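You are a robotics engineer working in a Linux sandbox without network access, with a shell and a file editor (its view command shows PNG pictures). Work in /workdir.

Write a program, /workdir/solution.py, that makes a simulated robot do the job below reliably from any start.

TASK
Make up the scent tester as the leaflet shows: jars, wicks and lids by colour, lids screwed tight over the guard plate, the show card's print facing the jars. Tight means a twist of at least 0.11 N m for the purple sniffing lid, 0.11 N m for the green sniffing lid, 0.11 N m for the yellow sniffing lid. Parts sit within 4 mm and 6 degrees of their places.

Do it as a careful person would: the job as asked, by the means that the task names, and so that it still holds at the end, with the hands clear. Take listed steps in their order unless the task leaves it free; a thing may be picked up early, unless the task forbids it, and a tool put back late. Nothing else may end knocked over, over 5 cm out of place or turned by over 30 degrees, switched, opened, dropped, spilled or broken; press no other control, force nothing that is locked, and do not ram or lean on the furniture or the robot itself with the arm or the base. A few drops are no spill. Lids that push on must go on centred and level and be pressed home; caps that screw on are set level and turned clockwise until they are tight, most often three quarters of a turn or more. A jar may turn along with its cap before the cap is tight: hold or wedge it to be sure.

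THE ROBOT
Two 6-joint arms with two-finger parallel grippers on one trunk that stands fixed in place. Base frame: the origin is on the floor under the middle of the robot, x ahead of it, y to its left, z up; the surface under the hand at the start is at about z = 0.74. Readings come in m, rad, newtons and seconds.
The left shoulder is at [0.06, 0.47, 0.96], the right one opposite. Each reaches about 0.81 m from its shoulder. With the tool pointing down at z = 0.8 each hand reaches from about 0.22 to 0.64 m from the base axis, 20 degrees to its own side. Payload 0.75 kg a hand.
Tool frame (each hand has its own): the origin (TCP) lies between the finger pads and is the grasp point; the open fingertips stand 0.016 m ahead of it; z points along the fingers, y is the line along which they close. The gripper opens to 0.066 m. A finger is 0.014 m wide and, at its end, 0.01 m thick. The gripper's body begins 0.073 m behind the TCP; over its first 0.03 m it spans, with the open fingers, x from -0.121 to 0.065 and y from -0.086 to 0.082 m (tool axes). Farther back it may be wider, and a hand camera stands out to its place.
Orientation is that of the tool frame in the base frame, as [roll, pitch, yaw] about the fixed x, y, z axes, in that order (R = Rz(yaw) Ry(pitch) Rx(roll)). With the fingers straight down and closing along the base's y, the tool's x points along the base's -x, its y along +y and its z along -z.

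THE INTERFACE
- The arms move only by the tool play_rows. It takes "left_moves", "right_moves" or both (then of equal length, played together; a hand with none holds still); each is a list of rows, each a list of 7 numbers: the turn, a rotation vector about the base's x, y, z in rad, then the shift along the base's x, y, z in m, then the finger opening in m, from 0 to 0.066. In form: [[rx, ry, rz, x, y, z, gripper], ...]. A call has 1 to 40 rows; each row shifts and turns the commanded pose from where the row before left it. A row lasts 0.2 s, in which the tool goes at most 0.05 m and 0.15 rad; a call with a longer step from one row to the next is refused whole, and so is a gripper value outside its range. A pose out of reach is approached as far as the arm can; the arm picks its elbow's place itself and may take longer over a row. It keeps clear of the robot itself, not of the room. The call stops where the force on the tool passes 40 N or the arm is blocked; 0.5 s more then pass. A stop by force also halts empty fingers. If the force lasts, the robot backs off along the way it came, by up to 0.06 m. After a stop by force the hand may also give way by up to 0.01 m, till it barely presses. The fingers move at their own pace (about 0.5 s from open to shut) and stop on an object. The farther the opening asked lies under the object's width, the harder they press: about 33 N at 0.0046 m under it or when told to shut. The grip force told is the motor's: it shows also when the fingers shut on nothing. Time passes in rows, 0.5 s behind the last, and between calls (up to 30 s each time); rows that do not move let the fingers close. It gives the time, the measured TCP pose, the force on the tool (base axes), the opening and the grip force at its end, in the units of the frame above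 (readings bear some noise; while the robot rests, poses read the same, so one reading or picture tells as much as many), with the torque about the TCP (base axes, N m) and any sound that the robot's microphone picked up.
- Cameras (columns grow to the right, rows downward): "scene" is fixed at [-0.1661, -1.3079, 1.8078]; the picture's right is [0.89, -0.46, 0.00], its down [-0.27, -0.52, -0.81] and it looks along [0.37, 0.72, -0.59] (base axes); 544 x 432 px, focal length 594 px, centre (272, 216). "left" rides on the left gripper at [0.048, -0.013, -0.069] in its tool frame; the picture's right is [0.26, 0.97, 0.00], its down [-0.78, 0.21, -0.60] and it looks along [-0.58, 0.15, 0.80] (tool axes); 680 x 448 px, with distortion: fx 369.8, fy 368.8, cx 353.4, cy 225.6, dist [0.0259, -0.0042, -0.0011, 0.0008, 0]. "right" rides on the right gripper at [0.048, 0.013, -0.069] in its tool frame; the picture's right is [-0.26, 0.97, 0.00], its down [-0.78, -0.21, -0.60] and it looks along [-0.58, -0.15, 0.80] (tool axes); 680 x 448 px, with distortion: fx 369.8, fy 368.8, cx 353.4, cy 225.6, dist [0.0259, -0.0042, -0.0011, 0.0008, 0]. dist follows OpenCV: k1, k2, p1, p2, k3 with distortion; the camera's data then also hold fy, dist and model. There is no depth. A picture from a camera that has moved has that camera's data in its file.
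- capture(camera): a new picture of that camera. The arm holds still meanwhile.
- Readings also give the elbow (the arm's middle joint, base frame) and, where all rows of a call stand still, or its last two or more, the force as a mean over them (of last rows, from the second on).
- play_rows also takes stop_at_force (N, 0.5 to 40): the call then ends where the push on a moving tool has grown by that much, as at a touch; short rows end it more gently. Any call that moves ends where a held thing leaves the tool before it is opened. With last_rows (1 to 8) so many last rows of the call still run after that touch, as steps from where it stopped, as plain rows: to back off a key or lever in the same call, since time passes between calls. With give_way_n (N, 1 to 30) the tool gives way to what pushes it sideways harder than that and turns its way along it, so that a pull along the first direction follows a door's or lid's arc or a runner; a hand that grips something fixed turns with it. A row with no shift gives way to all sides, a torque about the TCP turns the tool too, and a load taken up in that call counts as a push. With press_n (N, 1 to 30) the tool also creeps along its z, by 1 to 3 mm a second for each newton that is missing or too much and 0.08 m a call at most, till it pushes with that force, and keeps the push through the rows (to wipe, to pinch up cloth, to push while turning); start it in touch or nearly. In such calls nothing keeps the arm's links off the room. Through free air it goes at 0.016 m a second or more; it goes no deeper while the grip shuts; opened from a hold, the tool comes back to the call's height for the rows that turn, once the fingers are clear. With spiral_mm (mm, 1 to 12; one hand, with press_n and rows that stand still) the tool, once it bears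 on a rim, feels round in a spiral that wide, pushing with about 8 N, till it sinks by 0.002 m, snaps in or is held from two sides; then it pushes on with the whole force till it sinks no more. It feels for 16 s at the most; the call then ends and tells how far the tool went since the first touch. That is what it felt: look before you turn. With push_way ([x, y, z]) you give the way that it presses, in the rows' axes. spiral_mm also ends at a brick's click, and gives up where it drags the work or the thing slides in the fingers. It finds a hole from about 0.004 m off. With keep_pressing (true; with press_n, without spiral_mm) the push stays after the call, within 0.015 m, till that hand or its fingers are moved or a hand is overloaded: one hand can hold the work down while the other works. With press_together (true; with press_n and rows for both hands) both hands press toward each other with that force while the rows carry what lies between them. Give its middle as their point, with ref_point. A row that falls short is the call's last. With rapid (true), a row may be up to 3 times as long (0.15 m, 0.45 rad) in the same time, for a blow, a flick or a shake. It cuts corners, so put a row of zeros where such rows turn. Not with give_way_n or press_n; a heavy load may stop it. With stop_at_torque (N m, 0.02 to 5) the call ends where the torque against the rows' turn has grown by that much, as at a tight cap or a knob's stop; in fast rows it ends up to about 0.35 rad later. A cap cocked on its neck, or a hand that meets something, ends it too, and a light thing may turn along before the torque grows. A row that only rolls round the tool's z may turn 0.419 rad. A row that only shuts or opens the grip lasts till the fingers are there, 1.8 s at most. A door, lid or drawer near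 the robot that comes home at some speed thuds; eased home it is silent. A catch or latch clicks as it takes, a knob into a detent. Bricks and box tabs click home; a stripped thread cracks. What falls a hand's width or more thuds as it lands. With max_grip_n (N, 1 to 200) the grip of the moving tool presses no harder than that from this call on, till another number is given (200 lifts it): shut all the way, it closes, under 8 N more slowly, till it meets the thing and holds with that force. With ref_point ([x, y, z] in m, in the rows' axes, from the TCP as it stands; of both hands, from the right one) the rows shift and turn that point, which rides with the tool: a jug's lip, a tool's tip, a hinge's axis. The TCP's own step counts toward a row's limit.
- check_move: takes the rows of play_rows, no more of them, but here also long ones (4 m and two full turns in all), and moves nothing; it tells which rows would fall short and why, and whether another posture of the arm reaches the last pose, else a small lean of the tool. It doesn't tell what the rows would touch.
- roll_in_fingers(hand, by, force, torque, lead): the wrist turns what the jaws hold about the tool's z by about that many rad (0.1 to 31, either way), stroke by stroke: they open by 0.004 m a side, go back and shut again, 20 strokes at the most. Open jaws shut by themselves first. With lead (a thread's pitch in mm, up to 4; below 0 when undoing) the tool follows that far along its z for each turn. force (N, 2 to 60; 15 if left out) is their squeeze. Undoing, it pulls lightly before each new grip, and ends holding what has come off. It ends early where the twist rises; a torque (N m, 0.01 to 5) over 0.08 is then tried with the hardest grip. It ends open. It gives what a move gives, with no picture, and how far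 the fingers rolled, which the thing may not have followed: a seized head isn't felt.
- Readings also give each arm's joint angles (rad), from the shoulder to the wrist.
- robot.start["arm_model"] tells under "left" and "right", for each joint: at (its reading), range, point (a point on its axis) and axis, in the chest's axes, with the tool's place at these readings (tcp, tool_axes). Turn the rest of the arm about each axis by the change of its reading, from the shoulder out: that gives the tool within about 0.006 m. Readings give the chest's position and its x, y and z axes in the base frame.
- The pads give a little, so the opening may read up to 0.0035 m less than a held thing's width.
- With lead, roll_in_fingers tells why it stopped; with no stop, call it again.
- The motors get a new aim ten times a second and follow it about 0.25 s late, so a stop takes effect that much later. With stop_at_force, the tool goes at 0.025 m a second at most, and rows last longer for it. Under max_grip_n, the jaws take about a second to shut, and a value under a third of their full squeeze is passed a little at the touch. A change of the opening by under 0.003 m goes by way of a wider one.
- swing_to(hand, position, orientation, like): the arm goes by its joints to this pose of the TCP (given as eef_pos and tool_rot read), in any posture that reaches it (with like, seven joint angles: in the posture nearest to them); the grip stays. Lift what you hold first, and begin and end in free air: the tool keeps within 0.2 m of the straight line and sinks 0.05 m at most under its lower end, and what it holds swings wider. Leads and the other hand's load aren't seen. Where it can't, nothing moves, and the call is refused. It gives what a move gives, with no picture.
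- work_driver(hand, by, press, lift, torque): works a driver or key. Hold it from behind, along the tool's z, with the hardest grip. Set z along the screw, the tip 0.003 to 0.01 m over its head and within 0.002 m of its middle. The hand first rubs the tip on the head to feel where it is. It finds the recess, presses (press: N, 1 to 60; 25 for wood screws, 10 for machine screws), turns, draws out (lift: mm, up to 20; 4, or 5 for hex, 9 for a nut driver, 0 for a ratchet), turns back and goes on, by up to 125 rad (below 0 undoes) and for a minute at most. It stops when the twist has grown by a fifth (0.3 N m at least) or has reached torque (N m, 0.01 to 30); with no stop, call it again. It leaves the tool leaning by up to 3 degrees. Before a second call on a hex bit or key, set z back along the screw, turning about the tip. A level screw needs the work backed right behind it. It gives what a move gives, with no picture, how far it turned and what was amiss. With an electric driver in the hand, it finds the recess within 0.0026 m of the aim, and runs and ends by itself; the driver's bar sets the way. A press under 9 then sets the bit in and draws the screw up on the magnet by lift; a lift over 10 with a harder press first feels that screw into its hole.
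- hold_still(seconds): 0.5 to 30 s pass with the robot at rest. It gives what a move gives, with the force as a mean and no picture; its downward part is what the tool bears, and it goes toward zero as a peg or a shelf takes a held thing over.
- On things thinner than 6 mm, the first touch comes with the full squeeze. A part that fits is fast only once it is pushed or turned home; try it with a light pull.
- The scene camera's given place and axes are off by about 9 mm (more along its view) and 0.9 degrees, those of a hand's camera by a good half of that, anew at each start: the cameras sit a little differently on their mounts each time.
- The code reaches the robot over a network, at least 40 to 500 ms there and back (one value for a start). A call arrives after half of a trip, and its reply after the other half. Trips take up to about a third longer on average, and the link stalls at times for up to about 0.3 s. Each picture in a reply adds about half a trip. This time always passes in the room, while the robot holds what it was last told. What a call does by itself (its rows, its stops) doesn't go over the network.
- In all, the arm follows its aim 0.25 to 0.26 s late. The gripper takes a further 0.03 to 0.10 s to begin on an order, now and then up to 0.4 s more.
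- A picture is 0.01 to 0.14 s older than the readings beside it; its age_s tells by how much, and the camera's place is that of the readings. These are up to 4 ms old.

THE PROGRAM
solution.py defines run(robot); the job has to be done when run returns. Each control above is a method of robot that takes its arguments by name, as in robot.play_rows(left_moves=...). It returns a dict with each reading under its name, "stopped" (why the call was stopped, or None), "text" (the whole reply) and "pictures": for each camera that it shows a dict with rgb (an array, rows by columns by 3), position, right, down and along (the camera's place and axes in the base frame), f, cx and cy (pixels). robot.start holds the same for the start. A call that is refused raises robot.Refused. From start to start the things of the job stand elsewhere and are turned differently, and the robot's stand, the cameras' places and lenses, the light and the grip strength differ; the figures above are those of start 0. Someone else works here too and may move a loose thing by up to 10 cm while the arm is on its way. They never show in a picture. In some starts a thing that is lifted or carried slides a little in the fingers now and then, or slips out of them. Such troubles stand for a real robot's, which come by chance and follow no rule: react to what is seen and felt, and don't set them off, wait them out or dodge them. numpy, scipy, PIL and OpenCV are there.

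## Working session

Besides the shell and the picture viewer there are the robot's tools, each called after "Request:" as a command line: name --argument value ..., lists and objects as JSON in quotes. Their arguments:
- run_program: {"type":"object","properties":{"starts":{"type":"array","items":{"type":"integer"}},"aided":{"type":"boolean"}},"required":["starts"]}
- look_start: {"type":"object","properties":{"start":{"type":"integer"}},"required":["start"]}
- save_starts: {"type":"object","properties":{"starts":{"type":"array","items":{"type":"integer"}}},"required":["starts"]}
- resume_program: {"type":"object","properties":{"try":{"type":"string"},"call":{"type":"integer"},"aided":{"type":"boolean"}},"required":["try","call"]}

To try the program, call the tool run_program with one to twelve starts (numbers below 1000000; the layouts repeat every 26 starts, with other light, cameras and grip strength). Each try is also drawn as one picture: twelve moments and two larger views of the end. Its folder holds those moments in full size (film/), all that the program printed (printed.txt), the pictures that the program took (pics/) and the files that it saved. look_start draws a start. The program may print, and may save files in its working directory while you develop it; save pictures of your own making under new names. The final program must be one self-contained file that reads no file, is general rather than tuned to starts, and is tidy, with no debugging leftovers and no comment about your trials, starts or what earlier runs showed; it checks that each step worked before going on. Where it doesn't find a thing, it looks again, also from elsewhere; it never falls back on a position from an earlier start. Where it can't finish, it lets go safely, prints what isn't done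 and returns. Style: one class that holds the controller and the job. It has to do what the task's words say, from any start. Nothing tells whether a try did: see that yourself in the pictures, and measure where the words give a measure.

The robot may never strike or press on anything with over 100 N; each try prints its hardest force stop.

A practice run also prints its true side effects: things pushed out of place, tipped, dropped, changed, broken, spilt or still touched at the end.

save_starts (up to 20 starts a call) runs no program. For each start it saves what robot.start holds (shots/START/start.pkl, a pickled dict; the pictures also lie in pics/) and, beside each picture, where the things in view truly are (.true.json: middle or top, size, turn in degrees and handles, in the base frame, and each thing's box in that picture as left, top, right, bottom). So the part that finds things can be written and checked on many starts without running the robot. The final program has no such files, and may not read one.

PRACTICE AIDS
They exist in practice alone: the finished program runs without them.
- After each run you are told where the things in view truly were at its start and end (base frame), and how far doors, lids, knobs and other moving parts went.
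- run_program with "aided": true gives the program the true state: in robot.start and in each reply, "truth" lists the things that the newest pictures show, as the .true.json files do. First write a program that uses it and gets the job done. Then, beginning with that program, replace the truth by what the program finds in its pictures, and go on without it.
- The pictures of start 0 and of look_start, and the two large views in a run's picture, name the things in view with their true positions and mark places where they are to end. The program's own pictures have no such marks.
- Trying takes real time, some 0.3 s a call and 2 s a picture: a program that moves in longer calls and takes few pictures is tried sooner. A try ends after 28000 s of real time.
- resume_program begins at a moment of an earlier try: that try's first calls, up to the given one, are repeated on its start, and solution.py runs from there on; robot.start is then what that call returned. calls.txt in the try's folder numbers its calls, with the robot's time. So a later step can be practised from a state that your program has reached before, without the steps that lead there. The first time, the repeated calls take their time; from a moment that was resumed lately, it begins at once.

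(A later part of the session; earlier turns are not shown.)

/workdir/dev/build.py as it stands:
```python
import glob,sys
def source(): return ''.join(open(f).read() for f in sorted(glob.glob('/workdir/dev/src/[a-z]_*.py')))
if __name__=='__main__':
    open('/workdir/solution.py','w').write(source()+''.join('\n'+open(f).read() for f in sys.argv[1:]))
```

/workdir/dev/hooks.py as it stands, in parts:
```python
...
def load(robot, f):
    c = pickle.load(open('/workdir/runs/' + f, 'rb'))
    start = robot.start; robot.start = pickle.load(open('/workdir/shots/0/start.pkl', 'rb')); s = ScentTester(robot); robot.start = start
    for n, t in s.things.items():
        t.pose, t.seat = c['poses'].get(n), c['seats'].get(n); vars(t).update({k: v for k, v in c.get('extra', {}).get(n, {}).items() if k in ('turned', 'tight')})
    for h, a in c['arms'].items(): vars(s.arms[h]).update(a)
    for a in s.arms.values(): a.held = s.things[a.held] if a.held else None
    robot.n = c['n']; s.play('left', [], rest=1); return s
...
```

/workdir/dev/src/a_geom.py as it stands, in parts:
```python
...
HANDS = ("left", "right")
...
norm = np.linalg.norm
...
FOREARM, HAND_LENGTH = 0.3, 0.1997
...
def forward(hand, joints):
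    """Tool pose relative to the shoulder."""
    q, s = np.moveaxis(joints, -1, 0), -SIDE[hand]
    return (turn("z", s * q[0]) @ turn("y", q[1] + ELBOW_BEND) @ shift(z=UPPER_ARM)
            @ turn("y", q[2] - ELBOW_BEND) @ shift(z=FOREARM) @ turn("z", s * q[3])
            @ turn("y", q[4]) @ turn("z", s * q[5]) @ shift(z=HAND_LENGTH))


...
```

Request:
run_program --starts '[0,1,2]' --aided true

```text
start 0: the program ran to its end; ended at 394 s after 172 calls; force stops 0; side effects: none; picture: runs/018_start0/film.png
truly, at the start (base frame, m): tester base middle [0.45, -0.097, 0.754], turned -103.0 degrees; purple scent jar middle [0.62, 0.035, 0.77], turned 151.0 degrees; purple scent wick middle [0.658, 0.201, 0.762], turned -153.0 degrees; green scent jar middle [0.417, 0.098, 0.77], turned 68.0 degrees; green scent wick middle [0.693, 0.093, 0.762], turned -21.0 degrees; yellow scent jar middle [0.499, 0.128, 0.77], turned 97.0 degrees; yellow scent wick middle [0.486, 0.188, 0.762], turned 163.0 degrees; guard plate middle [0.623, -0.122, 0.747], turned -72.0 degrees; teal show card middle [0.625, -0.375, 0.801], turned -106.0 degrees; purple sniffing lid middle [0.481, -0.365, 0.748], turned 87.0 degrees; green sniffing lid middle [0.472, -0.256, 0.748], turned 76.0 degrees; yellow sniffing lid middle [0.366, -0.322, 0.748], turned 116.0 degrees; small left-foot grey bear slipper middle [0.387, 0.361, 0.773], turned -88.0 degrees; purple size ticket middle [0.541, 0.355, 0.767], turned -90.0 degrees; grey size ticket middle [0.577, 0.355, 0.767], turned -90.0 degrees; small right-foot purple rabbit slipper middle [0.387, 0.458, 0.768], turned 85.0 degrees
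truly, at the end (base frame, m): tester base middle [0.45, -0.097, 0.754], turned -103.0 degrees; purple scent jar middle [0.455, -0.031, 0.782], turned 167.0 degrees; purple scent wick middle [0.457, -0.031, 0.788], turned -177.0 degrees; green scent jar middle [0.441, -0.095, 0.782], turned 78.0 degrees; green scent wick middle [0.693, 0.093, 0.762], turned -21.0 degrees; yellow scent jar middle [0.426, -0.159, 0.782], turned 78.0 degrees; guard plate middle [0.623, -0.122, 0.747], turned -72.0 degrees; teal show card middle [0.625, -0.375, 0.801], turned -106.0 degrees; purple sniffing lid middle [0.481, -0.365, 0.748], turned 87.0 degrees; green sniffing lid middle [0.472, -0.256, 0.748], turned 76.0 degrees; yellow sniffing lid middle [0.366, -0.322, 0.748], turned 116.0 degrees; small right-foot purple rabbit slipper middle [0.387, 0.458, 0.768], turned 85.0 degrees; small left-foot grey bear slipper middle [0.387, 0.361, 0.773], turned -88.0 degrees; purple size ticket middle [0.541, 0.355, 0.767], turned -90.0 degrees; long carton tray middle [0.387, 0.7, 0.753], turned -90.0 degrees; grey size ticket middle [0.577, 0.355, 0.767], turned -90.0 degrees
Hitch: the yellow jar isn't where it was.
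Hitch: no way was found to take the green wick to its place.
Hitch: no way was found to take the green wick to its place.
Hitch: no way was found to take the green wick to its place.
Hitch: no way was found to take the green wick to its place.
Hitch: no way was found to take the green wick to its place.
Hitch: no way was found to take the green wick to its place.
Hitch: no way was found to take the green wick to its place.
Giving up: the green wick could not be finished.
Not done: green wick, yellow wick, plate, purple lid, green lid, yellow lid, card.
172 calls 49 pics cpu 42

start 1: the program ran to its end; ended at 963 s after 534 calls; force stops 0; side effects: none; picture: runs/018_start1/film.png
truly, at the start (base frame, m): tester base middle [0.417, 0.062, 0.754], turned -87.0 degrees; purple scent jar middle [0.627, 0.214, 0.77], turned -129.0 degrees; purple scent wick middle [0.534, 0.261, 0.762], turned 129.0 degrees; green scent jar middle [0.339, 0.272, 0.77], turned 177.0 degrees; green scent wick middle [0.535, 0.345, 0.762], turned 124.0 degrees; yellow scent jar middle [0.471, 0.219, 0.77], turned -62.0 degrees; yellow scent wick middle [0.412, 0.244, 0.762], turned 55.0 degrees; guard plate middle [0.607, 0.041, 0.747], turned -70.0 degrees; teal show card middle [0.601, -0.172, 0.801], turned -81.0 degrees; purple sniffing lid middle [0.429, -0.255, 0.748], turned -12.0 degrees; green sniffing lid middle [0.478, -0.131, 0.748], turned 36.0 degrees; yellow sniffing lid middle [0.361, -0.145, 0.748], turned 22.0 degrees; small left-foot grey bear slipper middle [0.387, 0.511, 0.773], turned -88.0 degrees; purple size ticket middle [0.541, 0.505, 0.767], turned -90.0 degrees; grey size ticket middle [0.577, 0.505, 0.767], turned -90.0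 degrees; ticket holder middle [0.595, 0.505, 0.75], turned -90.0 degrees
truly, at the end (base frame, m): tester base middle [0.417, 0.062, 0.754], turned -87.0 degrees; guard plate middle [0.407, 0.06, 0.792], turned -87.0 degrees; teal show card middle [0.601, -0.172, 0.801], turned -81.0 degrees; purple sniffing lid middle [0.403, 0.127, 0.809], turned 74.0 degrees; green sniffing lid middle [0.407, 0.061, 0.809], turned 64.0 degrees; yellow sniffing lid middle [0.411, -0.005, 0.809], turned 55.0 degrees; small left-foot grey bear slipper middle [0.387, 0.511, 0.773], turned -88.0 degrees; small right-foot purple rabbit slipper middle [0.387, 0.608, 0.768], turned 85.0 degrees; deep shelf board middle [0.396, -0.588, 0.753], turned -90.0 degrees; purple size ticket middle [0.541, 0.505, 0.767], turned -90.0 degrees; grey size ticket middle [0.577, 0.505, 0.767], turned -90.0 degrees; shallow shelf board middle [0.531, -0.588, 0.753], turned -90.0 degrees; ticket holder middle [0.595, 0.505, 0.75], turned -90.0 degrees; pink size ticket middle [0.613, 0.505, 0.767], turned -90.0 degrees
Hitch: the left hand doesn't get to where it should.
Hitch: the left hand doesn't get to where it should.
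Hitch: the left hand doesn't get to where it should.
Hitch: the left hand doesn't get to where it should.
Hitch: the left hand doesn't get to where it should.
Hitch: the left hand doesn't get to where it should.
Hitch: the left hand doesn't get to where it should.
Giving up: the yellow lid could not be finished.
Not done: yellow lid, card.
534 calls 96 pics cpu 54

start 2: the program ran to its end; ended at 359 s after 187 calls; force stops 0; side effects: none; picture: runs/018_start2/film.png
truly, at the start (base frame, m): tester base middle [0.457, 0.034, 0.754], turned -83.0 degrees; purple scent jar middle [0.517, 0.242, 0.77], turned -95.0 degrees; purple scent wick middle [0.419, 0.359, 0.762], turned 108.0 degrees; green scent jar middle [0.398, 0.303, 0.77], turned -12.0 degrees; green scent wick middle [0.595, 0.307, 0.762], turned 28.0 degrees; yellow scent jar middle [0.481, 0.183, 0.77], turned -177.0 degrees; yellow scent wick middle [0.46, 0.356, 0.762], turned -68.0 degrees; guard plate middle [0.656, 0.058, 0.747], turned 95.0 degrees; teal show card middle [0.632, -0.231, 0.801], turned -111.0 degrees; purple sniffing lid middle [0.418, -0.292, 0.748], turned 6.0 degrees; green sniffing lid middle [0.46, -0.178, 0.748], turned 73.0 degrees; yellow sniffing lid middle [0.376, -0.168, 0.748], turned 112.0 degrees; small left-foot grey bear slipper middle [0.387, 0.511, 0.773], turned -88.0 degrees; purple size ticket middle [0.541, 0.505, 0.767], turned -90.0 degrees; grey size ticket middle [0.577, 0.505, 0.767], turned -90.0 degrees; pink size ticket middle [0.613, 0.505, 0.767], turned -90.0 degrees
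truly, at the end (base frame, m): tester base middle [0.457, 0.034, 0.754], turned -83.0 degrees; purple scent jar middle [0.439, 0.098, 0.782], turned -83.0 degrees; purple scent wick middle [0.438, 0.098, 0.788], turned 82.0 degrees; green scent jar middle [0.446, 0.033, 0.782], turned -83.0 degrees; green scent wick middle [0.446, 0.033, 0.788], turned 11.0 degrees; yellow scent jar middle [0.454, -0.033, 0.782], turned 97.0 degrees; yellow scent wick middle [0.455, -0.033, 0.788], turned 178.0 degrees; guard plate middle [0.656, 0.058, 0.747], turned 95.0 degrees; teal show card middle [0.632, -0.231, 0.801], turned -111.0 degrees; purple sniffing lid middle [0.418, -0.292, 0.748], turned 6.0 degrees; green sniffing lid middle [0.46, -0.178, 0.748], turned 73.0 degrees; yellow sniffing lid middle [0.376, -0.168, 0.748], turned 112.0 degrees; small left-foot grey bear slipper middle [0.387, 0.511, 0.773], turned -88.0 degrees; deep shelf board middle [0.396, -0.588, 0.753], turned -90.0 degrees; purple size ticket middle [0.541, 0.505, 0.767], turned -90.0 degrees; shallow shelf board middle [0.531, -0.588, 0.753], turned -90.0 degrees
Hitch: no way was found to take the plate to its place.
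Hitch: no way was found to take the plate to its place.
Hitch: no way was found to take the plate to its place.
Hitch: no way was found to take the plate to its place.
Hitch: no way was found to take the plate to its place.
Hitch: no way was found to take the plate to its place.
Hitch: no way was found to take the plate to its place.
Giving up: the plate could not be finished.
Not done: plate, purple lid, green lid, yellow lid, card.
187 calls 54 pics cpu 42
```

```bash
cd /workdir/runs; sed -E 's/ +/ /g' 018_start0/log.txt | grep -vE 'travel|see_base|slide|settle|fingers' | cut -c1-170 | head -90
```

```text
 19 p8 45.2 solve_calibration [ 7.07 1.14 0.46 2.10 0.59 1.25 1.82 1.14]
 36 p16 97.9 solve_calibration [ 7.07 1.15 0.46 2.10 0.59 1.25 1.82 1.14 1.58 1.18 0.99 0.58 1.11 2.31 1.91 0.68]
 36 p16 97.9 calibrate CK purple jar done False cpu 11
 54 p24 137.7 locate card True [628.75 -375.13 745.26] -105 up 1.0
 54 p24 137.7 locate leaflet True [726.91 -162.53 743.12] -91 up 1.0
 54 p24 137.7 locate purple jar True [622.25 35.63 740.07] 61 up 1.0
 54 p24 137.7 locate green jar True [419.77 98.56 740.00] 68 up 1.0
 54 p24 137.7 locate yellow jar True [500.46 129.31 740.11] 7 up 1.0
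 54 p24 137.7 locate purple lid True [483.27 -363.48 739.96] 37 up 1.0
 54 p24 137.7 locate green lid True [473.33 -255.22 739.96] 14 up 1.0
 54 p24 137.7 locate yellow lid True [367.76 -321.18 739.96] 16 up 1.0
 54 p24 137.7 locate purple wick True [659.21 201.67 740.35] -4 up 1.0
 54 p24 137.7 locate green wick True [694.21 93.90 740.48] 0 up 1.0
 54 p24 137.7 locate yellow wick True [487.99 188.10 740.05] 2 up 1.0
 54 p24 137.7 locate plate True [624.37 -120.41 739.33] 108 up 1.0
 54 p24 137.7 advance CK purple jar done False cpu 32
 54 p24 137.7 plan ======== purple jar left cost 4.1 direct tilt 45 w 40 sq True
 57 p25 165.9 sight purple jar share 0.98 met 101 n1 r[ -0.0 -0.1 0.2] t[ 0.9 -0.3 -0.3]
 60 p26 170.5 sight purple jar share 0.89 met 100 n1 r[ -0.0 -0.0 -0.2] t[ -0.4 -0.1 0.4]
 65 p26 179.9 advance CK purple jar done False cpu 32
 67 p27 184.2 sight base share 0.98 met 110 n1 r[ -0.0 0.0 0.0] t[ 1.5 -0.1 -0.1]
 67 p27 184.2 measure_held purple jar share 0.86 met 55 n2 r[ -0.4 -0.4 -0.3] t[ -0.4 0.0 -0.0]
 69 p28 186.5 sight base share 0.88 met 98 n1 r[ 0.1 0.1 -0.1] t[ -1.0 -0.3 0.5]
 69 p28 186.5 measure_held purple jar share 0.91 met 58 n2 r[ -0.1 0.0 -0.0] t[ -0.0 0.0 0.0]
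 72 p28 192.8 lower purple jar True 0.5
 77 p29 200.8 sight base share 0.85 met 133 n1 r[ 0.0 0.0 0.2] t[ -0.1 0.0 -0.3]
 77 p29 200.8 sight purple jar share 0.99 met 96 n2 r[ -0.0 -0.1 -0.7] t[ 1.0 -0.3 0.2] seat r[ 0.1 -0.0 -0.0] t[ 0.0 1.0 0.2]
 77 p29 200.8 advance CK purple jar done True cpu 33
 77 p29 200.8 plan ======== green jar right cost 2.7 direct tilt 30 w 40 sq True
 80 p30 211.9 sight green jar share 0.95 met 106 n1 r[ 0.2 0.0 0.1] t[ -0.1 1.6 0.4]
 83 p31 216.5 sight green jar share 0.96 met 115 n1 r[ 0.1 -0.2 -0.2] t[ 0.0 -0.0 0.2]
 87 p31 224.7 advance CK green jar done False cpu 33
 89 p32 228.8 sight base share 0.93 met 129 n1 r[ -0.1 0.1 0.1] t[ 0.5 1.1 0.4]
 89 p32 228.8 measure_held green jar share 0.89 met 100 n2 r[ -0.0 0.5 0.6] t[ 0.4 -0.2 0.8]
 91 p33 231.3 sight base share 0.94 met 141 n1 r[ 0.0 0.1 -0.0] t[ -0.5 0.2 -0.2]
 91 p33 231.3 measure_held green jar share 0.88 met 98 n2 r[ 0.0 -0.1 -0.0] t[ -0.1 -0.0 0.0]
 93 p33 236.4 lower green jar True 0.3
 98 p34 243.6 sight base share 1.00 met 211 n1 r[ 0.0 -0.0 0.0] t[ 0.3 -0.0 -0.2]
 98 p34 243.6 sight green jar share 0.99 met 96 n2 r[ 0.4 -0.2 0.1] t[ 0.6 0.9 0.3] seat r[ 0.1 0.4 0.0] t[ -1.0 0.4 0.3]
 98 p34 243.6 advance CK green jar done True cpu 34
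 98 p34 243.6 plan ======== yellow jar left cost 4.0 table tilt 7 w 40 sq True
 101 p35 254.6 locate yellow jar True [550.64 110.99 739.69] 8 up 1.0
!! 101 sight the yellow jar isn't where it was
 105 p35 262.3 recover ok
 105 p35 262.3 plan ======== yellow jar left cost 4.4 table tilt 15 w 40 sq True
 107 p36 265.9 sight yellow jar share 0.98 met 102 n1 r[ 0.1 0.0 0.4] t[ -0.2 0.1 0.5]
 109 p37 268.9 sight yellow jar share 0.98 met 118 n1 r[ 0.1 -0.1 0.2] t[ 0.3 0.1 -0.3]
 114 p38 280.7 measure_held yellow jar share 0.96 met 100 n1 r[ 0.3 -0.0 0.6] t[ 1.2 -0.2 -0.3]
 121 p39 292.1 sight yellow jar share 0.97 met 96 n1 r[ 0.1 -0.1 0.7] t[ -0.0 0.3 0.2]
 121 p39 292.1 advance CK yellow jar done False cpu 39
 121 p39 292.1 plan ======== yellow jar right cost 1.2 direct tilt 7 w 40 sq True
 124 p40 302.0 sight yellow jar share 0.96 met 124 n1 r[ 0.1 -0.0 -0.4] t[ -0.1 1.0 0.3]
 126 p41 304.6 sight yellow jar share 0.97 met 125 n1 r[ 0.1 -0.0 -0.1] t[ 0.2 0.6 0.0]
 131 p41 314.4 advance CK yellow jar done False cpu 40
 133 p42 318.9 sight base share 0.99 met 155 n1 r[ -0.0 0.0 -0.0] t[ -0.2 -0.2 0.1]
 133 p42 318.9 measure_held yellow jar share 0.98 met 101 n2 r[ -0.3 0.1 -0.2] t[ 0.1 -0.1 1.6]
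 135 p43 321.3 sight base share 0.96 met 160 n1 r[ 0.0 0.0 -0.1] t[ 0.2 0.1 -0.0]
 135 p43 321.3 measure_held yellow jar share 0.98 met 101 n2 r[ -0.2 0.0 -0.0] t[ 0.0 0.0 -0.0]
 137 p43 326.2 lower yellow jar True 0.4
 142 p44 333.3 sight base share 0.94 met 302 n1 r[ -0.1 -0.1 -0.0] t[ -0.3 -0.7 -0.3]
 142 p44 333.3 sight yellow jar share 0.96 met 101 n2 r[ 0.3 -0.0 -0.0] t[ -0.1 0.7 0.5] seat r[ -0.0 0.3 0.0] t[ -0.7 -0.3 0.5]
 142 p44 333.3 advance CK yellow jar done True cpu 40
 142 p44 333.3 plan ======== purple wick left cost 2.5 direct tilt 23 w 19 sq True
 145 p45 342.2 sight purple wick share 1.00 met 48 n1 r[ -0.0 0.0 -0.0] t[ 0.9 -0.5 -0.2]
 148 p46 346.8 sight purple wick share 0.93 met 52 n1 r[ -0.0 0.1 -0.0] t[ -0.2 -0.1 0.0]
 151 p46 352.9 advance CK purple wick done False cpu 41
 153 p47 357.3 sight base share 0.97 met 85 n1 r[ 0.0 0.0 0.0] t[ 0.5 -0.8 -0.2]
 153 p47 357.3 measure_held purple wick share 1.00 met 39 n2 r[ 0.4 1.2 -0.1] t[ 0.2 0.0 1.3]
 156 p48 361.5 sight base share 0.94 met 45 n1 r[ -0.0 0.0 -0.1] t[ -0.5 0.0 0.2]
 156 p48 361.5 measure_held purple wick share 1.00 met 37 n2 r[ 0.1 0.2 -0.0] t[ -0.1 0.1 0.2]
 158 p48 366.9 lower purple wick True -4.5
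 163 p49 374.5 sight base share 0.99 met 117 n1 r[ 0.0 0.1 0.0] t[ 0.2 -0.1 -0.3]
 163 p49 374.5 sight purple wick share 1.00 met 11 n2 r[ -0.6 0.7 0.0] t[ 0.3 -0.0 0.9] seat r[ -0.6 -0.7 -0.0] t[ -0.0 0.3 0.9]
 163 p49 374.5 advance CK purple wick done True cpu 42
!! 163 plan no way was found to take the green wick to its place
 167 p49 382.1 recover ok
!! 167 plan no way was found to take the green wick to its place
 171 p49 388.9 recover ok
!! 171 plan no way was found to take the green wick to its place
 171 p49 388.9 recover ok
!! 171 plan no way was found to take the green wick to its place
 171 p49 388.9 recover ok
!! 171 plan no way was found to take the green wick to its place
 171 p49 388.9 recover ok
!! 171 plan no way was found to take the green wick to its place
 171 p49 388.9 recover ok
!! 171 plan no way was found to take the green wick to its place
```

```bash
cd /workdir/runs; sed -E 's/ +/ /g' 018_start1/log.txt | grep -E 'plan|CK|!!|STOP|SOUND|lower' | cut -c1-150; sed -E 's/ +/ /g' 018_start2/log.txt | grep -E 'plan|locate|!!|STOP|SOUND|lower' | cut -c1-150 | head -30
```

```text
 36 p16 84.4 calibrate CK purple jar done False cpu 11
 54 p24 117.1 advance CK purple jar done False cpu 33
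 54 p24 117.1 plan ======== purple jar left cost 1.7 direct tilt 15 w 40 sq True
 65 p26 157.0 advance CK purple jar done False cpu 33
 71 p28 166.8 lower purple jar True 0.3
 76 p29 172.4 advance CK purple jar done True cpu 34
 76 p29 172.4 plan ======== green jar left cost 1.1 direct tilt 0 w 40 sq True
 86 p31 188.6 advance CK green jar done False cpu 35
 93 p33 201.2 lower green jar True 0.6
 98 p34 206.6 advance CK green jar done True cpu 35
 98 p34 206.6 plan ======== yellow jar left cost 1.3 direct tilt 7 w 40 sq True
 105 p36 217.4 advance CK yellow jar done False cpu 36
 111 p38 226.7 lower yellow jar False 14.0
 120 p39 238.4 lower yellow jar True 0.5
 125 p40 244.2 advance CK yellow jar done True cpu 37
 125 p40 244.2 plan ======== purple wick left cost 1.3 direct tilt 7 w 19 sq True
 134 p42 258.3 advance CK purple wick done False cpu 37
 140 p44 267.6 lower purple wick True -0.4
 145 p45 273.4 advance CK purple wick done True cpu 38
 145 p45 273.4 plan ======== green wick left cost 1.4 direct tilt 7 w 19 sq True
 152 p47 283.7 advance CK green wick done False cpu 38
 163 p49 300.3 lower green wick True -2.3
 168 p50 306.3 advance CK green wick done True cpu 39
 168 p50 306.3 plan ======== yellow wick left cost 1.6 direct tilt 7 w 19 sq True
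 178 p52 319.9 advance CK yellow wick done False cpu 40
 186 p54 332.1 lower yellow wick True -1.7
 191 p55 338.0 advance CK yellow wick done True cpu 40
 191 p55 338.0 plan ======== plate left cost 2.8 direct tilt 30 w 49 sq True
 201 p57 352.1 advance CK plate done False cpu 41
 210 p59 365.6 lower plate True -0.5
 215 p60 371.3 advance CK plate done True cpu 42
 215 p60 371.3 plan ======== purple lid right cost 2.2 direct tilt 30 w 39 sq True
 226 p62 389.9 advance CK purple lid done False cpu 42
 240 p64 412.2 lower purple lid True 1.4
 245 p65 418.2 advance CK purple lid done False cpu 43
 245 p65 418.2 plan_stroke ======== purple lid left n 51 tilt 0
 304 p70 545.6 advance CK purple lid done True cpu 45
 304 p70 545.6 plan ======== green lid right cost 1.2 direct tilt 15 w 39 sq True
 313 p72 561.3 advance CK green lid done False cpu 45
 320 p74 574.2 lower green lid True 1.1
 325 p75 580.1 advance CK green lid done False cpu 46
 325 p75 580.1 plan_stroke ======== green lid left n 51 tilt 0
 383 p80 706.0 advance CK green lid done True cpu 48
 383 p80 706.0 plan ======== yellow lid right cost 0.6 direct tilt 7 w 39 sq True
 393 p82 722.9 advance CK yellow lid done False cpu 48
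 404 p84 737.9 lower yellow lid True 1.5
 409 p85 743.6 advance CK yellow lid done False cpu 49
 409 p85 743.6 plan_stroke ======== yellow lid left n 31 tilt 7
!! 452 settle the left hand doesn't get to where it should
 456 p89 845.2 plan_stroke ======== yellow lid left n 31 tilt 7
!! 463 settle the left hand doesn't get to where it should
 467 p90 859.6 plan_stroke ======== yellow lid left n 31 tilt 7
!! 489 settle the left hand doesn't get to where it should
 493 p92 905.4 plan_stroke ======== yellow lid left n 31 tilt 7
!! 500 settle the left hand doesn't get to where it should
 504 p93 920.1 plan_stroke ======== yellow lid left n 31 tilt 7
!! 511 settle the left hand doesn't get to where it should
 515 p94 935.6 plan_stroke ======== yellow lid left n 31 tilt 7
!! 522 settle the left hand doesn't get to where it should
 526 p95 950.0 plan_stroke ======== yellow lid left n 31 tilt 7
!! 533 settle the left hand doesn't get to where it should
 54 p24 118.7 locate card True [635.75 -240.31 744.38] -111 up 1.0
 54 p24 118.7 locate leaflet True [744.22 89.79 742.30] -90 up 1.0
 54 p24 118.7 locate purple jar True [523.67 236.30 740.13] -6 up 1.0
 54 p24 118.7 locate green jar True [405.52 299.37 740.08] -12 up 1.0
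 54 p24 118.7 locate yellow jar True [487.67 178.10 740.07] 2 up 1.0
 54 p24 118.7 locate purple lid True [417.89 -296.72 740.06] -1 up 1.0
 54 p24 118.7 locate green lid True [461.37 -183.90 739.91] 6 up 1.0
 54 p24 118.7 locate yellow lid True [377.75 -172.88 739.73] -18 up 1.0
 54 p24 118.7 locate purple wick True [427.38 355.78 740.06] -14 up 1.0
 54 p24 118.7 locate green wick True [602.85 300.82 740.10] 8 up 1.0
 54 p24 118.7 locate yellow wick True [468.98 352.95 740.02] 14 up 1.0
 54 p24 118.7 locate plate True [660.90 50.75 738.09] 94 up 1.0
 54 p24 118.7 plan ======== purple jar left cost 1.2 direct tilt 0 w 40 sq True
 71 p28 168.3 lower purple jar True 0.5
 76 p29 175.0 plan ======== green jar left cost 1.4 direct tilt 7 w 40 sq True
 90 p33 199.3 lower green jar True 0.1
 95 p34 206.1 plan ======== yellow jar left cost 2.2 direct tilt 23 w 40 sq True
 108 p38 231.2 lower yellow jar True 0.2
 113 p39 238.2 plan ======== purple wick left cost 1.3 direct tilt 7 w 19 sq True
 128 p43 262.9 lower purple wick True -1.4
 133 p44 269.8 plan ======== green wick left cost 1.6 direct tilt 7 w 19 sq True
 149 p48 294.8 lower green wick True -2.8
 154 p49 301.4 plan ======== yellow wick left cost 2.4 direct tilt 23 w 19 sq True
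 173 p53 334.9 lower yellow wick True -3.1
!! 178 plan no way was found to take the plate to its place
!! 182 plan no way was found to take the plate to its place
!! 186 plan no way was found to take the plate to its place
!! 186 plan no way was found to take the plate to its place
!! 186 plan no way was found to take the plate to its place
!! 186 plan no way was found to take the plate to its place
```

```bash
cd /workdir/runs; sed -E 's/ +/ /g' 018_start1/log.txt | awk '$1>=226 && $1<=304' | cut -c1-140 | head -90
```

```text
 226 p62 389.9 slide r[ 0.3 0.0 -0.1] t[ -0.4 0.2 -0.5] Fz -6
 226 p62 389.9 advance CK purple lid done False cpu 42
 227 p62 396.0 travel right r[ 0.2 0.2 -0.3] t[ 2.4 0.9 0.3] q[ 1.04 1.05 0.63 0.00 0.98 -0.17]
 228 p63 396.0 sight base share 1.00 met 97 n1 r[ 0.0 -0.0 -0.0] t[ 0.2 0.5 0.0]
 228 p63 396.0 measure_held purple lid share 1.00 met 44 n2 r[ -0.0 0.3 0.0] t[ 0.8 -0.3 0.6]
 232 p63 401.5 settle r[ -0.3 0.1 0.1] t[ -0.3 0.4 0.8]
 233 p64 401.5 sight base share 1.00 met 96 n1 r[ -0.1 0.0 -0.0] t[ 0.1 0.2 -0.6]
 233 p64 401.5 measure_held purple lid share 1.00 met 43 n2 r[ -0.0 0.0 0.0] t[ 0.0 0.0 -0.0]
 238 p64 408.3 settle r[ -0.5 -0.0 0.2] t[ 0.5 -0.2 -2.6]
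 239 p64 410.2 slide r[ -0.5 0.3 0.2] t[ -1.1 -0.7 -3.2] Fz 3
 240 p64 412.2 lower purple lid True 1.4
 242 p64 414.7 fingers 53.2 -> 53.3 0.0N
 244 p64 418.2 fingers 66.0 -> 65.9 0.0N
 245 p65 418.2 sight base share 0.98 met 122 n1 r[ 0.0 -0.0 -0.1] t[ 0.1 -0.0 -0.1]
 245 p65 418.2 sight purple lid share 0.96 met 54 n2 r[ 0.7 -2.2 -0.0] t[ -1.9 -1.4 1.3] seat r[ 2.2 0.6 -0.0] t[ 1.3 -2.0 7.0]
 245 p65 418.2 advance CK purple lid done False cpu 43
 245 p65 418.2 plan_stroke ======== purple lid left n 51 tilt 0
 246 p65 423.4 travel right r[ -0.0 0.1 -0.3] t[ -0.3 0.8 -1.8] q[ 0.26 -0.54 2.20 -0.03 1.52 0.18]
 247 p65 427.3 travel left r[ 0.3 -0.5 0.2] t[ 3.0 -3.2 0.9] q[ 0.78 0.55 1.46 0.01 1.13 2.52]
 248 p66 427.3 sight base share 0.99 met 123 n1 r[ 0.0 0.0 0.1] t[ -0.9 -0.1 0.3]
 248 p66 427.3 sight purple lid share 1.00 met 65 n2 r[ 0.3 2.2 -0.0] t[ 1.6 0.2 0.2] seat r[ 0.1 1.0 0.0] t[ 1.2 -0.4 7.2]
 249 p66 429.5 slide r[ 0.3 -0.5 0.2] t[ 0.5 0.9 0.0] Fz 4
 252 p66 433.3 settle r[ 0.1 -0.0 -0.1] t[ -0.8 0.3 -0.9]
 253 p66 435.8 fingers 0.0 -> 38.1 12.2N
 254 p66 438.6 wrist_torque -0.00 turned 0.5 g 12 p [ 0.30 0.60 15.90]
 255 p66 441.5 wrist_torque 0.02 turned 1.4 g 12 p [ 0.60 0.70 15.50]
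 256 p66 444.4 wrist_torque 0.06 turned 2.3 g 12 p [ 0.80 0.20 15.30]
 257 p66 447.2 wrist_torque 0.06 turned 3.2 g 12 p [ 0.90 -0.20 14.80]
 258 p66 450.1 wrist_torque 0.07 turned 4.1 g 12 p [ 0.60 -0.30 14.40]
 259 p66 452.2 wrist_torque 0.02 turned 5.0 g 11 p [ 0.20 -0.20 13.60]
 261 p66 454.5 fingers 56.0 -> 55.9 0.1N
 264 p67 466.2 sight base share 1.00 met 102 n1 r[ 0.0 -0.0 -0.1] t[ -0.4 -0.2 0.1]
 264 p67 466.2 sight purple lid share 1.00 met 61 n2 r[ 0.3 0.7 -0.0] t[ 0.6 0.2 -2.5] seat r[ -0.6 1.3 -0.0] t[ 1.0 0.2 4.7]
 268 p67 471.7 settle r[ 0.1 -0.2 0.1] t[ -0.4 0.7 -0.1]
 269 p67 474.2 fingers 0.0 -> 38.3 11.4N
 270 p67 477.0 wrist_torque 0.05 turned 5.5 g 11 p [ -0.30 -0.30 13.20]
 271 p67 479.9 wrist_torque 0.05 turned 6.4 g 11 p [ -0.70 0.50 13.00]
 272 p67 482.8 wrist_torque 0.02 turned 7.3 g 11 p [ -0.40 0.80 12.40]
 273 p67 485.6 wrist_torque 0.07 turned 8.2 g 11 p [ -0.40 0.70 12.10]
 274 p67 488.5 wrist_torque 0.08 turned 9.1 g 11 p [ -0.00 -0.30 11.80]
 275 p67 490.6 wrist_torque 0.07 turned 10.0 g 12 p [ -0.20 -0.40 11.40]
 277 p67 492.9 fingers 56.0 -> 56.3 0.1N
 280 p68 504.7 sight base share 0.98 met 81 n1 r[ -0.0 0.0 -0.0] t[ 0.5 -0.2 -0.0]
 280 p68 504.7 sight purple lid share 1.00 met 61 n2 r[ -0.1 -0.4 -0.0] t[ -0.5 0.4 -2.3] seat r[ -0.2 1.2 0.0] t[ 0.5 -0.3 2.4]
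 283 p68 508.9 settle r[ 0.1 -0.1 -0.1] t[ -0.0 -0.4 0.1]
 284 p68 511.8 fingers 0.0 -> 38.0 11.8N
 285 p68 514.6 wrist_torque 0.07 turned 10.5 g 12 p [ 0.20 -0.20 11.20]
 286 p68 516.3 wrist_torque 0.05 turned 11.4 g 11 p [ 0.20 -0.30 11.00]
 287 p68 518.0 wrist_torque 0.10 turned 11.7 g 11 p [ 0.10 -0.30 10.90]
 288 p68 519.6 wrist_torque 0.12 turned 12.0 g 11 p [ -0.00 -0.30 10.70]
 289 p68 521.3 wrist_torque 0.21 turned 12.3 g 10 p [ 0.20 0.30 10.40]
 290 p68 523.0 wrist_torque 0.31 turned 12.6 g 11 p [ 0.20 0.10 10.30]
 292 p68 525.3 fingers 56.0 -> 55.9 0.0N
 294 p69 531.2 sight base share 0.98 met 81 n1 r[ -0.0 0.0 -0.0] t[ -0.3 0.0 -0.1]
 294 p69 531.2 sight purple lid share 0.92 met 55 n2 r[ 0.4 0.5 -0.0] t[ 0.4 -0.0 -1.5] seat r[ -0.6 1.7 -0.0] t[ 0.6 0.1 0.9]
 295 p69 532.9 settle r[ 0.4 0.1 -0.0] t[ -0.5 0.5 -0.8]
 296 p69 535.5 fingers 0.0 -> 38.6 11.8N
 297 p69 536.8 wrist_torque 0.13 turned 12.9 g 10 p [ 0.10 0.30 11.10]
 298 p69 538.5 wrist_torque 0.20 turned 13.0 g 11 p [ 0.30 0.20 10.90]
 299 p69 539.8 wrist_torque 0.27 turned 13.1 g 12 p [ 0.10 0.20 10.80]
 301 p69 542.1 fingers 56.0 -> 56.0 0.0N
 303 p69 545.6 fingers 66.0 -> 65.8 0.1N
 304 p70 545.6 sight base share 0.99 met 123 n1 r[ -0.0 0.1 0.0] t[ 0.0 0.3 -0.2]
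 304 p70 545.6 sight purple lid share 1.00 met 64 n2 r[ -0.0 -1.1 -0.0] t[ -0.1 -0.0 0.7] seat r[ 0.5 1.6 0.0] t[ 0.6 0.0 1.5]
 304 p70 545.6 advance CK purple lid done True cpu 45
 304 p70 545.6 plan ======== green lid right cost 1.2 direct tilt 15 w 39 sq True
```

```bash
cd /workdir/runs; sed -E 's/ +/ /g' 018_start1/log.txt | awk '($1>=409 && $1<=466)||($2>=409 && $2<=466 && $1=="!!")' | cut -c1-150 | head -70
```

```text
 409 p85 743.6 sight base share 0.92 met 190 n1 r[ -0.0 -0.1 0.1] t[ -0.2 0.0 -0.3]
 409 p85 743.6 sight yellow lid share 1.00 met 61 n2 r[ 0.4 -2.1 -0.0] t[ -0.6 0.1 2.1] seat r[ 2.1 0.3 0.0] t[ -0.1 -0.6 7.8]
 409 p85 743.6 advance CK yellow lid done False cpu 49
 409 p85 743.6 plan_stroke ======== yellow lid left n 31 tilt 7
 410 p85 748.3 travel right r[ -0.1 0.1 -0.2] t[ -0.6 -0.5 -2.4] q[ 0.26 -0.53 2.20 -0.03 1.52 0.19]
 411 p85 752.7 travel left r[ -0.3 -0.1 0.0] t[ 0.3 -1.3 0.0] q[ 0.99 1.02 0.58 -0.13 1.54 1.58]
 412 p86 752.7 sight base share 0.99 met 303 n1 r[ -0.1 -0.0 -0.1] t[ -0.0 0.3 0.4]
 412 p86 752.7 sight yellow lid share 1.00 met 61 n2 r[ 1.0 0.7 0.0] t[ 0.3 -0.2 -0.5] seat r[ 1.5 1.3 -0.0] t[ 0.1 -0.3 7.3]
 413 p86 754.9 slide r[ -0.3 -0.3 -0.1] t[ -0.4 0.5 0.7] Fz 1
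 413 p86 754.9 settle r[ -0.3 -0.3 -0.1] t[ -0.3 0.5 -0.3]
 414 p86 757.5 fingers 0.0 -> 37.5 11.6N
 415 p86 760.4 wrist_torque 0.04 turned 0.5 g 12 p [ -0.00 0.10 13.10]
 416 p86 763.3 wrist_torque 0.07 turned 1.4 g 11 p [ 0.30 0.50 12.70]
 417 p86 766.1 wrist_torque 0.04 turned 2.3 g 12 p [ -0.20 0.50 12.60]
 418 p86 767.8 wrist_torque 0.01 turned 3.2 g 11 p [ -0.00 0.40 13.10]
 420 p86 770.1 fingers 56.0 -> 56.3 0.1N
 422 p87 777.2 sight base share 1.00 met 277 n1 r[ -0.0 0.1 -0.0] t[ 0.2 -0.2 -0.0]
 422 p87 777.2 sight yellow lid share 0.95 met 55 n2 r[ -1.0 0.7 0.0] t[ -0.3 0.0 -2.3] seat r[ 0.7 0.4 -0.0] t[ 0.1 -0.6 5.0]
 426 p87 782.7 settle r[ -0.0 0.0 0.2] t[ -0.1 0.8 1.0]
 427 p87 785.5 fingers 0.0 -> 38.0 12.0N
 428 p87 788.4 wrist_torque 0.02 turned 3.5 g 12 p [ 1.10 0.60 17.20]
 429 p87 791.3 wrist_torque 0.09 turned 4.4 g 12 p [ 1.50 0.00 16.90]
 430 p87 794.1 wrist_torque 0.07 turned 5.3 g 12 p [ 0.40 0.30 16.00]
 431 p87 795.8 wrist_torque 0.06 turned 6.2 g 12 p [ 0.60 0.50 15.70]
 433 p87 798.1 fingers 56.0 -> 56.4 0.1N
 435 p88 805.2 sight base share 1.00 met 285 n1 r[ -0.0 0.0 0.1] t[ -0.0 0.1 0.0]
 435 p88 805.2 sight yellow lid share 0.93 met 53 n2 r[ -0.1 0.6 0.0] t[ 0.7 -0.7 -1.4] seat r[ 0.1 0.4 -0.0] t[ 0.8 -0.0 3.6]
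 439 p88 810.7 settle r[ 0.2 0.2 -0.0] t[ -1.4 1.7 -3.8]
 440 p88 813.4 fingers 0.0 -> 38.6 11.1N
 441 p88 816.3 wrist_torque -0.02 turned 6.5 g 11 p [ 2.50 1.10 17.00]
 442 p88 819.1 wrist_torque 0.07 turned 7.4 g 12 p [ 3.70 0.10 16.70]
 443 p88 822.0 wrist_torque 0.05 turned 8.3 g 11 p [ 2.20 0.10 15.10]
 444 p88 823.7 wrist_torque 0.08 turned 9.2 g 11 p [ 2.20 0.10 15.00]
 446 p88 826.0 fingers 56.0 -> 56.5 0.1N
 448 p89 833.1 sight base share 0.99 met 281 n1 r[ 0.1 0.0 0.0] t[ -0.1 0.0 0.3]
 448 p89 833.1 sight yellow lid share 1.00 met 57 n2 r[ -0.1 0.3 0.0] t[ -0.1 -0.1 -1.5] seat r[ -0.1 0.3 0.0] t[ 0.9 -0.1 2.1]
!! 452 settle the left hand doesn't get to where it should
 454 p89 841.7 fingers 66.0 -> 66.0 0.0N
 456 p89 845.2 fingers 66.0 -> 66.0 0.0N
 456 p89 845.2 recover ok
 456 p89 845.2 plan_stroke ======== yellow lid left n 31 tilt 7
 457 p89 846.8 travel left r[ 0.9 0.3 -0.1] t[ -2.1 3.4 -4.0] q[ 0.98 1.04 0.54 -0.13 1.53 1.58]
 458 p90 846.8 sight base share 0.99 met 306 n1 r[ -0.1 -0.1 -0.1] t[ -0.1 -0.3 -0.3]
 458 p90 846.8 sight yellow lid share 1.00 met 58 n2 r[ 0.1 0.0 0.0] t[ -0.1 -0.1 0.5] seat r[ -0.1 0.5 0.0] t[ 1.0 -0.2 2.7]
 459 p90 848.9 slide r[ 0.8 0.6 0.0] t[ -2.3 3.3 -3.0] Fz 4
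!! 463 settle the left hand doesn't get to where it should
 465 p90 856.3 fingers 66.0 -> 66.0 0.1N
```

```bash
cd /workdir/dev; cat > /tmp/a.py <<'E'
import pickle,numpy as np
np.set_printoptions(linewidth=220,formatter={'float':lambda v:'%6.1f'%v})
P=pickle.load(open('/workdir/runs/018_start1/plays.pkl','rb'))
for p in P:
    if 411<=p[0]<=464 and len(p)>6 and p[1]=='left':
        n,h,aim,q,held,sag,W,free,k=p
        print(n,'aim3 %.3f q3 %.3f'%(aim[2],q[2]),'q-W',(q-W)[:5]*1e3,'q-aim',(q-aim)[:5]*1e3,'sag',sag[:5]*1e3,int(free))
E
python3 /tmp/a.py | sed -E 's/ +/ /g'; sed -n '448,453p' /workdir/runs/018_start1/calls.txt | cut -c1-300
```

```text
411 aim3 0.567 q3 0.577 q-W [ -0.6 -2.1 4.2 -0.4 2.9] q-aim [ -4.3 10.4 10.0 4.8 -1.5] sag [ -1.1 5.4 -5.6 3.2 -1.4] 1
413 aim3 0.645 q3 0.611 q-W [ -0.3 17.1 -31.4 0.8 21.4] q-aim [ 1.3 28.9 -34.3 3.5 26.9] sag [ -1.3 4.8 -4.4 3.1 -0.5] 1
415 aim3 0.906 q3 0.888 q-W [ -0.4 5.9 -5.2 0.8 2.7] q-aim [ 1.7 69.6 -17.5 1.2 14.6] sag [ -1.4 9.9 -13.8 3.3 5.9] 0
416 aim3 0.931 q3 0.913 q-W [ 1.8 11.1 -15.8 -7.1 11.0] q-aim [ 3.9 28.0 -18.2 -6.7 14.6] sag [ -1.4 9.9 -13.8 3.3 5.9] 0
417 aim3 0.757 q3 0.763 q-W [ 2.4 -2.1 8.6 -8.9 -10.3] q-aim [ 4.1 14.7 6.3 -7.9 -7.3] sag [ -1.4 9.9 -13.8 3.3 5.9] 0
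418 aim3 0.650 q3 0.650 q-W [ 2.3 0.0 2.4 -8.3 -4.3] q-aim [ 2.2 17.0 0.0 -5.7 -1.3] sag [ -1.4 9.9 -13.8 3.3 5.9] 0
421 aim3 0.643 q3 0.620 q-W [ -1.5 10.1 -20.9 -0.4 14.1] q-aim [ -3.3 27.1 -23.2 2.7 17.1] sag [ -1.4 9.9 -13.8 3.3 5.9] 1
423 aim3 0.645 q3 0.625 q-W [ 0.6 -1.3 -6.0 -0.3 -2.2] q-aim [ -3.3 30.9 -19.5 2.4 13.8] sag [ -1.9 13.0 -15.0 3.2 10.2] 1
424 aim3 0.648 q3 0.623 q-W [ 0.1 1.4 -11.2 0.2 2.1] q-aim [ -2.2 36.1 -24.6 2.6 14.5] sag [ -1.7 12.6 -15.0 3.1 9.5] 1
425 aim3 0.645 q3 0.632 q-W [ 0.1 1.5 0.3 -0.1 -5.4] q-aim [ -1.5 40.0 -13.2 2.6 7.7] sag [ -1.7 13.0 -15.0 3.2 10.1] 1
426 aim3 0.643 q3 0.634 q-W [ -0.2 -1.2 2.7 -0.0 -5.7] q-aim [ -1.5 40.2 -8.1 2.6 1.5] sag [ -1.6 13.4 -14.9 3.1 8.5] 1
428 aim3 0.905 q3 0.891 q-W [ 0.7 -5.4 -1.0 -1.9 -0.8] q-aim [ 2.6 61.5 -13.7 -1.7 12.0] sag [ -1.7 13.1 -14.1 3.1 6.8] 0
429 aim3 0.930 q3 0.919 q-W [ 2.8 -1.6 -9.1 -4.3 7.4] q-aim [ 4.6 18.5 -11.9 -4.1 11.9] sag [ -1.7 13.1 -14.1 3.1 6.8] 0
430 aim3 0.756 q3 0.761 q-W [ 1.4 -9.6 8.0 -4.0 -6.0] q-aim [ 2.9 10.4 5.4 -3.1 -2.2] sag [ -1.7 13.1 -14.1 3.1 6.8] 0
431 aim3 0.649 q3 0.658 q-W [ 1.9 -11.7 12.3 -5.6 -10.3] q-aim [ 1.6 8.5 9.7 -3.2 -6.5] sag [ -1.7 13.1 -14.1 3.1 6.8] 0
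434 aim3 0.642 q3 0.625 q-W [ -1.5 5.3 -14.2 1.4 4.7] q-aim [ -3.5 25.4 -16.8 4.3 8.5] sag [ -1.7 13.1 -14.1 3.1 6.8] 1
436 aim3 0.653 q3 0.618 q-W [ 0.8 3.5 -20.9 -1.9 12.7] q-aim [ -1.7 35.1 -34.4 1.8 26.5] sag [ -2.1 14.7 -15.0 3.6 8.2] 1
437 aim3 0.646 q3 0.619 q-W [ 0.2 -1.5 -14.1 -0.1 2.6] q-aim [ -1.3 36.8 -27.6 2.1 20.1] sag [ -1.9 15.0 -15.0 3.0 12.0] 1
438 aim3 0.645 q3 0.619 q-W [ 0.0 0.1 -13.1 -0.0 -0.3] q-aim [ -1.3 39.5 -26.6 2.3 16.3] sag [ -1.8 14.5 -15.0 3.0 12.8] 1
439 aim3 0.645 q3 0.622 q-W [ 0.0 0.5 -10.1 0.0 0.5] q-aim [ -1.3 41.8 -23.6 2.4 15.8] sag [ -1.8 14.6 -15.0 3.0 12.8] 1
441 aim3 0.908 q3 0.894 q-W [ 2.3 -7.4 -0.4 -5.5 -7.0] q-aim [ 4.0 61.2 -13.9 -5.5 11.9] sag [ -1.8 14.7 -15.0 3.0 12.9] 0
442 aim3 0.934 q3 0.931 q-W [ 5.2 -8.3 1.2 -5.4 -11.3] q-aim [ 6.9 13.5 -2.4 -5.4 -0.6] sag [ -1.8 14.7 -15.0 3.0 12.9] 0
443 aim3 0.759 q3 0.768 q-W [ 2.6 -12.2 12.1 -1.3 -15.5] q-aim [ 4.0 9.4 8.6 -0.6 -5.6] sag [ -1.8 14.7 -15.0 3.0 12.9] 0
444 aim3 0.653 q3 0.644 q-W [ 4.1 -3.6 -5.3 -5.8 -0.7] q-aim [ 3.7 18.1 -8.8 -3.5 9.2] sag [ -1.8 14.7 -15.0 3.0 12.9] 0
447 aim3 0.646 q3 0.632 q-W [ -1.0 1.8 -10.5 2.4 -1.4] q-aim [ -3.1 23.6 -14.0 5.1 8.6] sag [ -1.8 14.7 -15.0 3.0 12.9] 1
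449 aim3 0.653 q3 0.640 q-W [ -0.4 -1.8 -0.3 -1.1 -5.1] q-aim [ -2.8 20.3 -13.7 3.1 6.7] sag [ -2.1 15.0 -15.0 3.7 12.5] 1
450 aim3 0.651 q3 0.617 q-W [ 0.9 6.7 -22.8 -1.7 12.8] q-aim [ -1.4 35.5 -33.8 1.2 21.6] sag [ -2.2 14.4 -15.0 3.4 11.0] 1
451 aim3 0.645 q3 0.616 q-W [ 0.1 -1.2 -15.3 -0.1 4.7] q-aim [ -1.4 37.5 -28.8 1.8 25.0] sag [ -1.9 15.0 -15.0 2.9 14.8] 1
452 aim3 0.647 q3 0.606 q-W [ 0.4 2.3 -27.6 0.0 9.3] q-aim [ -1.0 42.2 -41.1 2.1 29.5] sag [ -1.9 14.7 -15.0 2.8 15.0] 1
455 aim3 0.463 q3 0.389 q-W [ -0.1 30.8 28.6 0.9 23.9] q-aim [ -4.2 52.9 -74.5 3.6 35.9] sag [ -1.8 15.0 -15.0 2.8 15.0] 1
457 aim3 0.584 q3 0.543 q-W [ -0.8 7.5 -28.2 3.4 5.0] q-aim [ 0.4 77.9 -41.7 5.6 26.0] sag [ -1.8 15.0 -15.0 3.1 15.0] 1
459 aim3 0.659 q3 0.631 q-W [ 0.2 2.5 -14.9 -0.7 -4.3] q-aim [ 0.8 24.7 -28.4 3.6 16.7] sag [ -2.1 15.0 -15.0 4.1 15.0] 1
460 aim3 0.657 q3 0.647 q-W [ -0.2 -3.7 3.3 -0.0 -9.6] q-aim [ -0.6 27.4 -10.2 3.5 2.3] sag [ -2.0 15.0 -15.0 3.9 13.7] 1
461 aim3 0.656 q3 0.635 q-W [ 0.0 0.8 -11.6 0.2 4.7] q-aim [ -1.1 33.4 -20.4 3.7 13.0] sag [ -2.1 13.9 -14.0 3.9 10.8] 1
462 aim3 0.662 q3 0.633 q-W [ -0.0 0.7 -14.6 -0.0 5.7] q-aim [ -1.4 37.7 -28.1 3.5 23.2] sag [ -2.1 14.1 -15.0 4.0 12.2] 1
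463 aim3 0.657 q3 0.626 q-W [ 0.1 -0.7 -17.0 -0.1 1.1] q-aim [ -1.4 39.2 -30.5 3.4 18.8] sag [ -2.1 14.3 -15.0 4.0 13.9] 1
448 833.2 s capture
449 834.7 s play_rows
450 836.0 s play_rows
451 837.3 s play_rows
452 838.5 s play_rows
453 839.6 s play_rows
```

```bash
cd /workdir/dev; cat > /tmp/a.py <<'E'
import sys; sys.path.insert(0,'/workdir/dev')
from rv import *
np.set_printoptions(linewidth=220,formatter={'float':lambda v:'%5.0f'%v})
for run in ['018_start1','018_start0','018_start2']:
  P=pickle.load(open('/workdir/runs/%s/plays.pkl'%run,'rb'))
  for H in HANDS:
    last=None; out=[]
    for p in P:
        if p[1]!=H: continue
        n,h,aim,q,held,sag=p[:6]
        if len(p)>6 and p[7] and last is not None and abs(q-last)[2]>0.03 and q[2]<0.95:
            rad=lambda q:norm(forward(h,q)[:3,3]-HAND_LENGTH*forward(h,q)[:3,2])
            out.append('%d: q3 %.2f %s d %.0f (%.1fmm)'%(n,q[2],'+' if q[2]>last[2] else '-',(q-aim)[2]*1e3,(rad(q)-rad(aim))*1e3))
        last=q
    print(run,H,' | '.join(out[:40]))
E
python3 /tmp/a.py
```

```text
018_start1 left 6: q3 0.64 - d 37 (-2.4mm) | 14: q3 0.88 - d 25 (-2.5mm) | 16: q3 0.66 - d 22 (-1.5mm) | 44: q3 0.63 - d 12 (-0.8mm) | 56: q3 0.93 - d 6 (-0.6mm) | 106: q3 0.90 - d 14 (-1.5mm) | 179: q3 0.84 - d 2 (-0.2mm) | 189: q3 0.88 - d -5 (0.5mm) | 194: q3 0.92 - d 5 (-0.5mm) | 197: q3 0.88 - d 7 (-0.7mm) | 411: q3 0.58 - d 10 (-0.6mm) | 413: q3 0.61 + d -34 (2.2mm) | 421: q3 0.62 - d -23 (1.5mm) | 434: q3 0.62 - d -17 (1.1mm) | 455: q3 0.39 - d -75 (2.6mm) | 457: q3 0.54 + d -42 (2.3mm) | 459: q3 0.63 + d -28 (1.9mm) | 466: q3 0.43 - d -70 (2.8mm) | 468: q3 0.54 + d -43 (2.4mm) | 470: q3 0.63 + d -33 (2.2mm) | 492: q3 0.42 - d -41 (1.5mm) | 494: q3 0.53 + d -54 (2.9mm) | 496: q3 0.64 + d -24 (1.6mm) | 503: q3 0.40 - d -63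 (2.2mm) | 505: q3 0.55 + d -35 (1.9mm) | 507: q3 0.60 + d -61 (4.0mm) | 514: q3 0.38 - d -84 (2.8mm) | 516: q3 0.52 + d -68 (3.6mm) | 518: q3 0.62 + d -42 (2.8mm) | 525: q3 0.43 - d -27 (1.0mm) | 527: q3 0.53 + d -52 (2.8mm) | 529: q3 0.65 + d -12 (0.8mm)
018_start1 right 25: q3 0.93 - d 13 (-1.4mm) | 33: q3 0.64 - d 4 (-0.2mm) | 227: q3 0.63 - d 32 (-2.0mm) | 243: q3 0.56 + d 7 (-0.4mm) | 314: q3 0.53 - d 11 (-0.6mm) | 316: q3 0.58 + d 26 (-1.4mm) | 394: q3 0.88 - d 11 (-1.1mm) | 396: q3 0.93 + d 10 (-1.1mm) | 407: q3 0.89 - d 25 (-2.5mm)
018_start0 left 6: q3 0.68 - d 12 (-0.9mm) | 12: q3 0.95 - d 12 (-1.3mm) | 16: q3 0.72 - d 21 (-1.6mm) | 44: q3 0.73 - d 5 (-0.4mm) | 61: q3 0.93 - d 5 (-0.6mm) | 106: q3 0.89 - d 6 (-0.6mm) | 144: q3 0.90 - d 23 (-2.4mm) | 146: q3 0.85 - d 14 (-1.4mm) | 149: q3 0.82 - d 18 (-1.6mm) | 151: q3 0.78 - d 5 (-0.4mm) | 152: q3 0.89 + d -8 (0.8mm) | 154: q3 0.94 + d -9 (1.0mm)
018_start0 right 23: q3 0.69 - d 14 (-1.0mm) | 27: q3 0.86 - d 10 (-1.0mm) | 81: q3 0.93 - d 10 (-1.1mm) | 84: q3 0.90 - d 21 (-2.2mm)
018_start2 left 6: q3 0.65 - d 14 (-1.0mm) | 14: q3 0.63 - d 13 (-0.8mm) | 16: q3 0.77 + d 18 (-1.5mm) | 44: q3 0.72 - d 25 (-1.9mm) | 85: q3 0.88 - d 5 (-0.5mm) | 103: q3 0.77 - d 6 (-0.5mm) | 111: q3 0.84 + d 4 (-0.3mm) | 141: q3 0.84 - d 22 (-2.1mm) | 143: q3 0.93 + d 3 (-0.3mm) | 166: q3 0.85 - d 1 (-0.1mm) | 185: q3 0.93 - d 18 (-1.9mm)
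018_start2 right 23: q3 0.64 - d 25 (-1.6mm) | 27: q3 0.63 - d 23 (-1.4mm)
```

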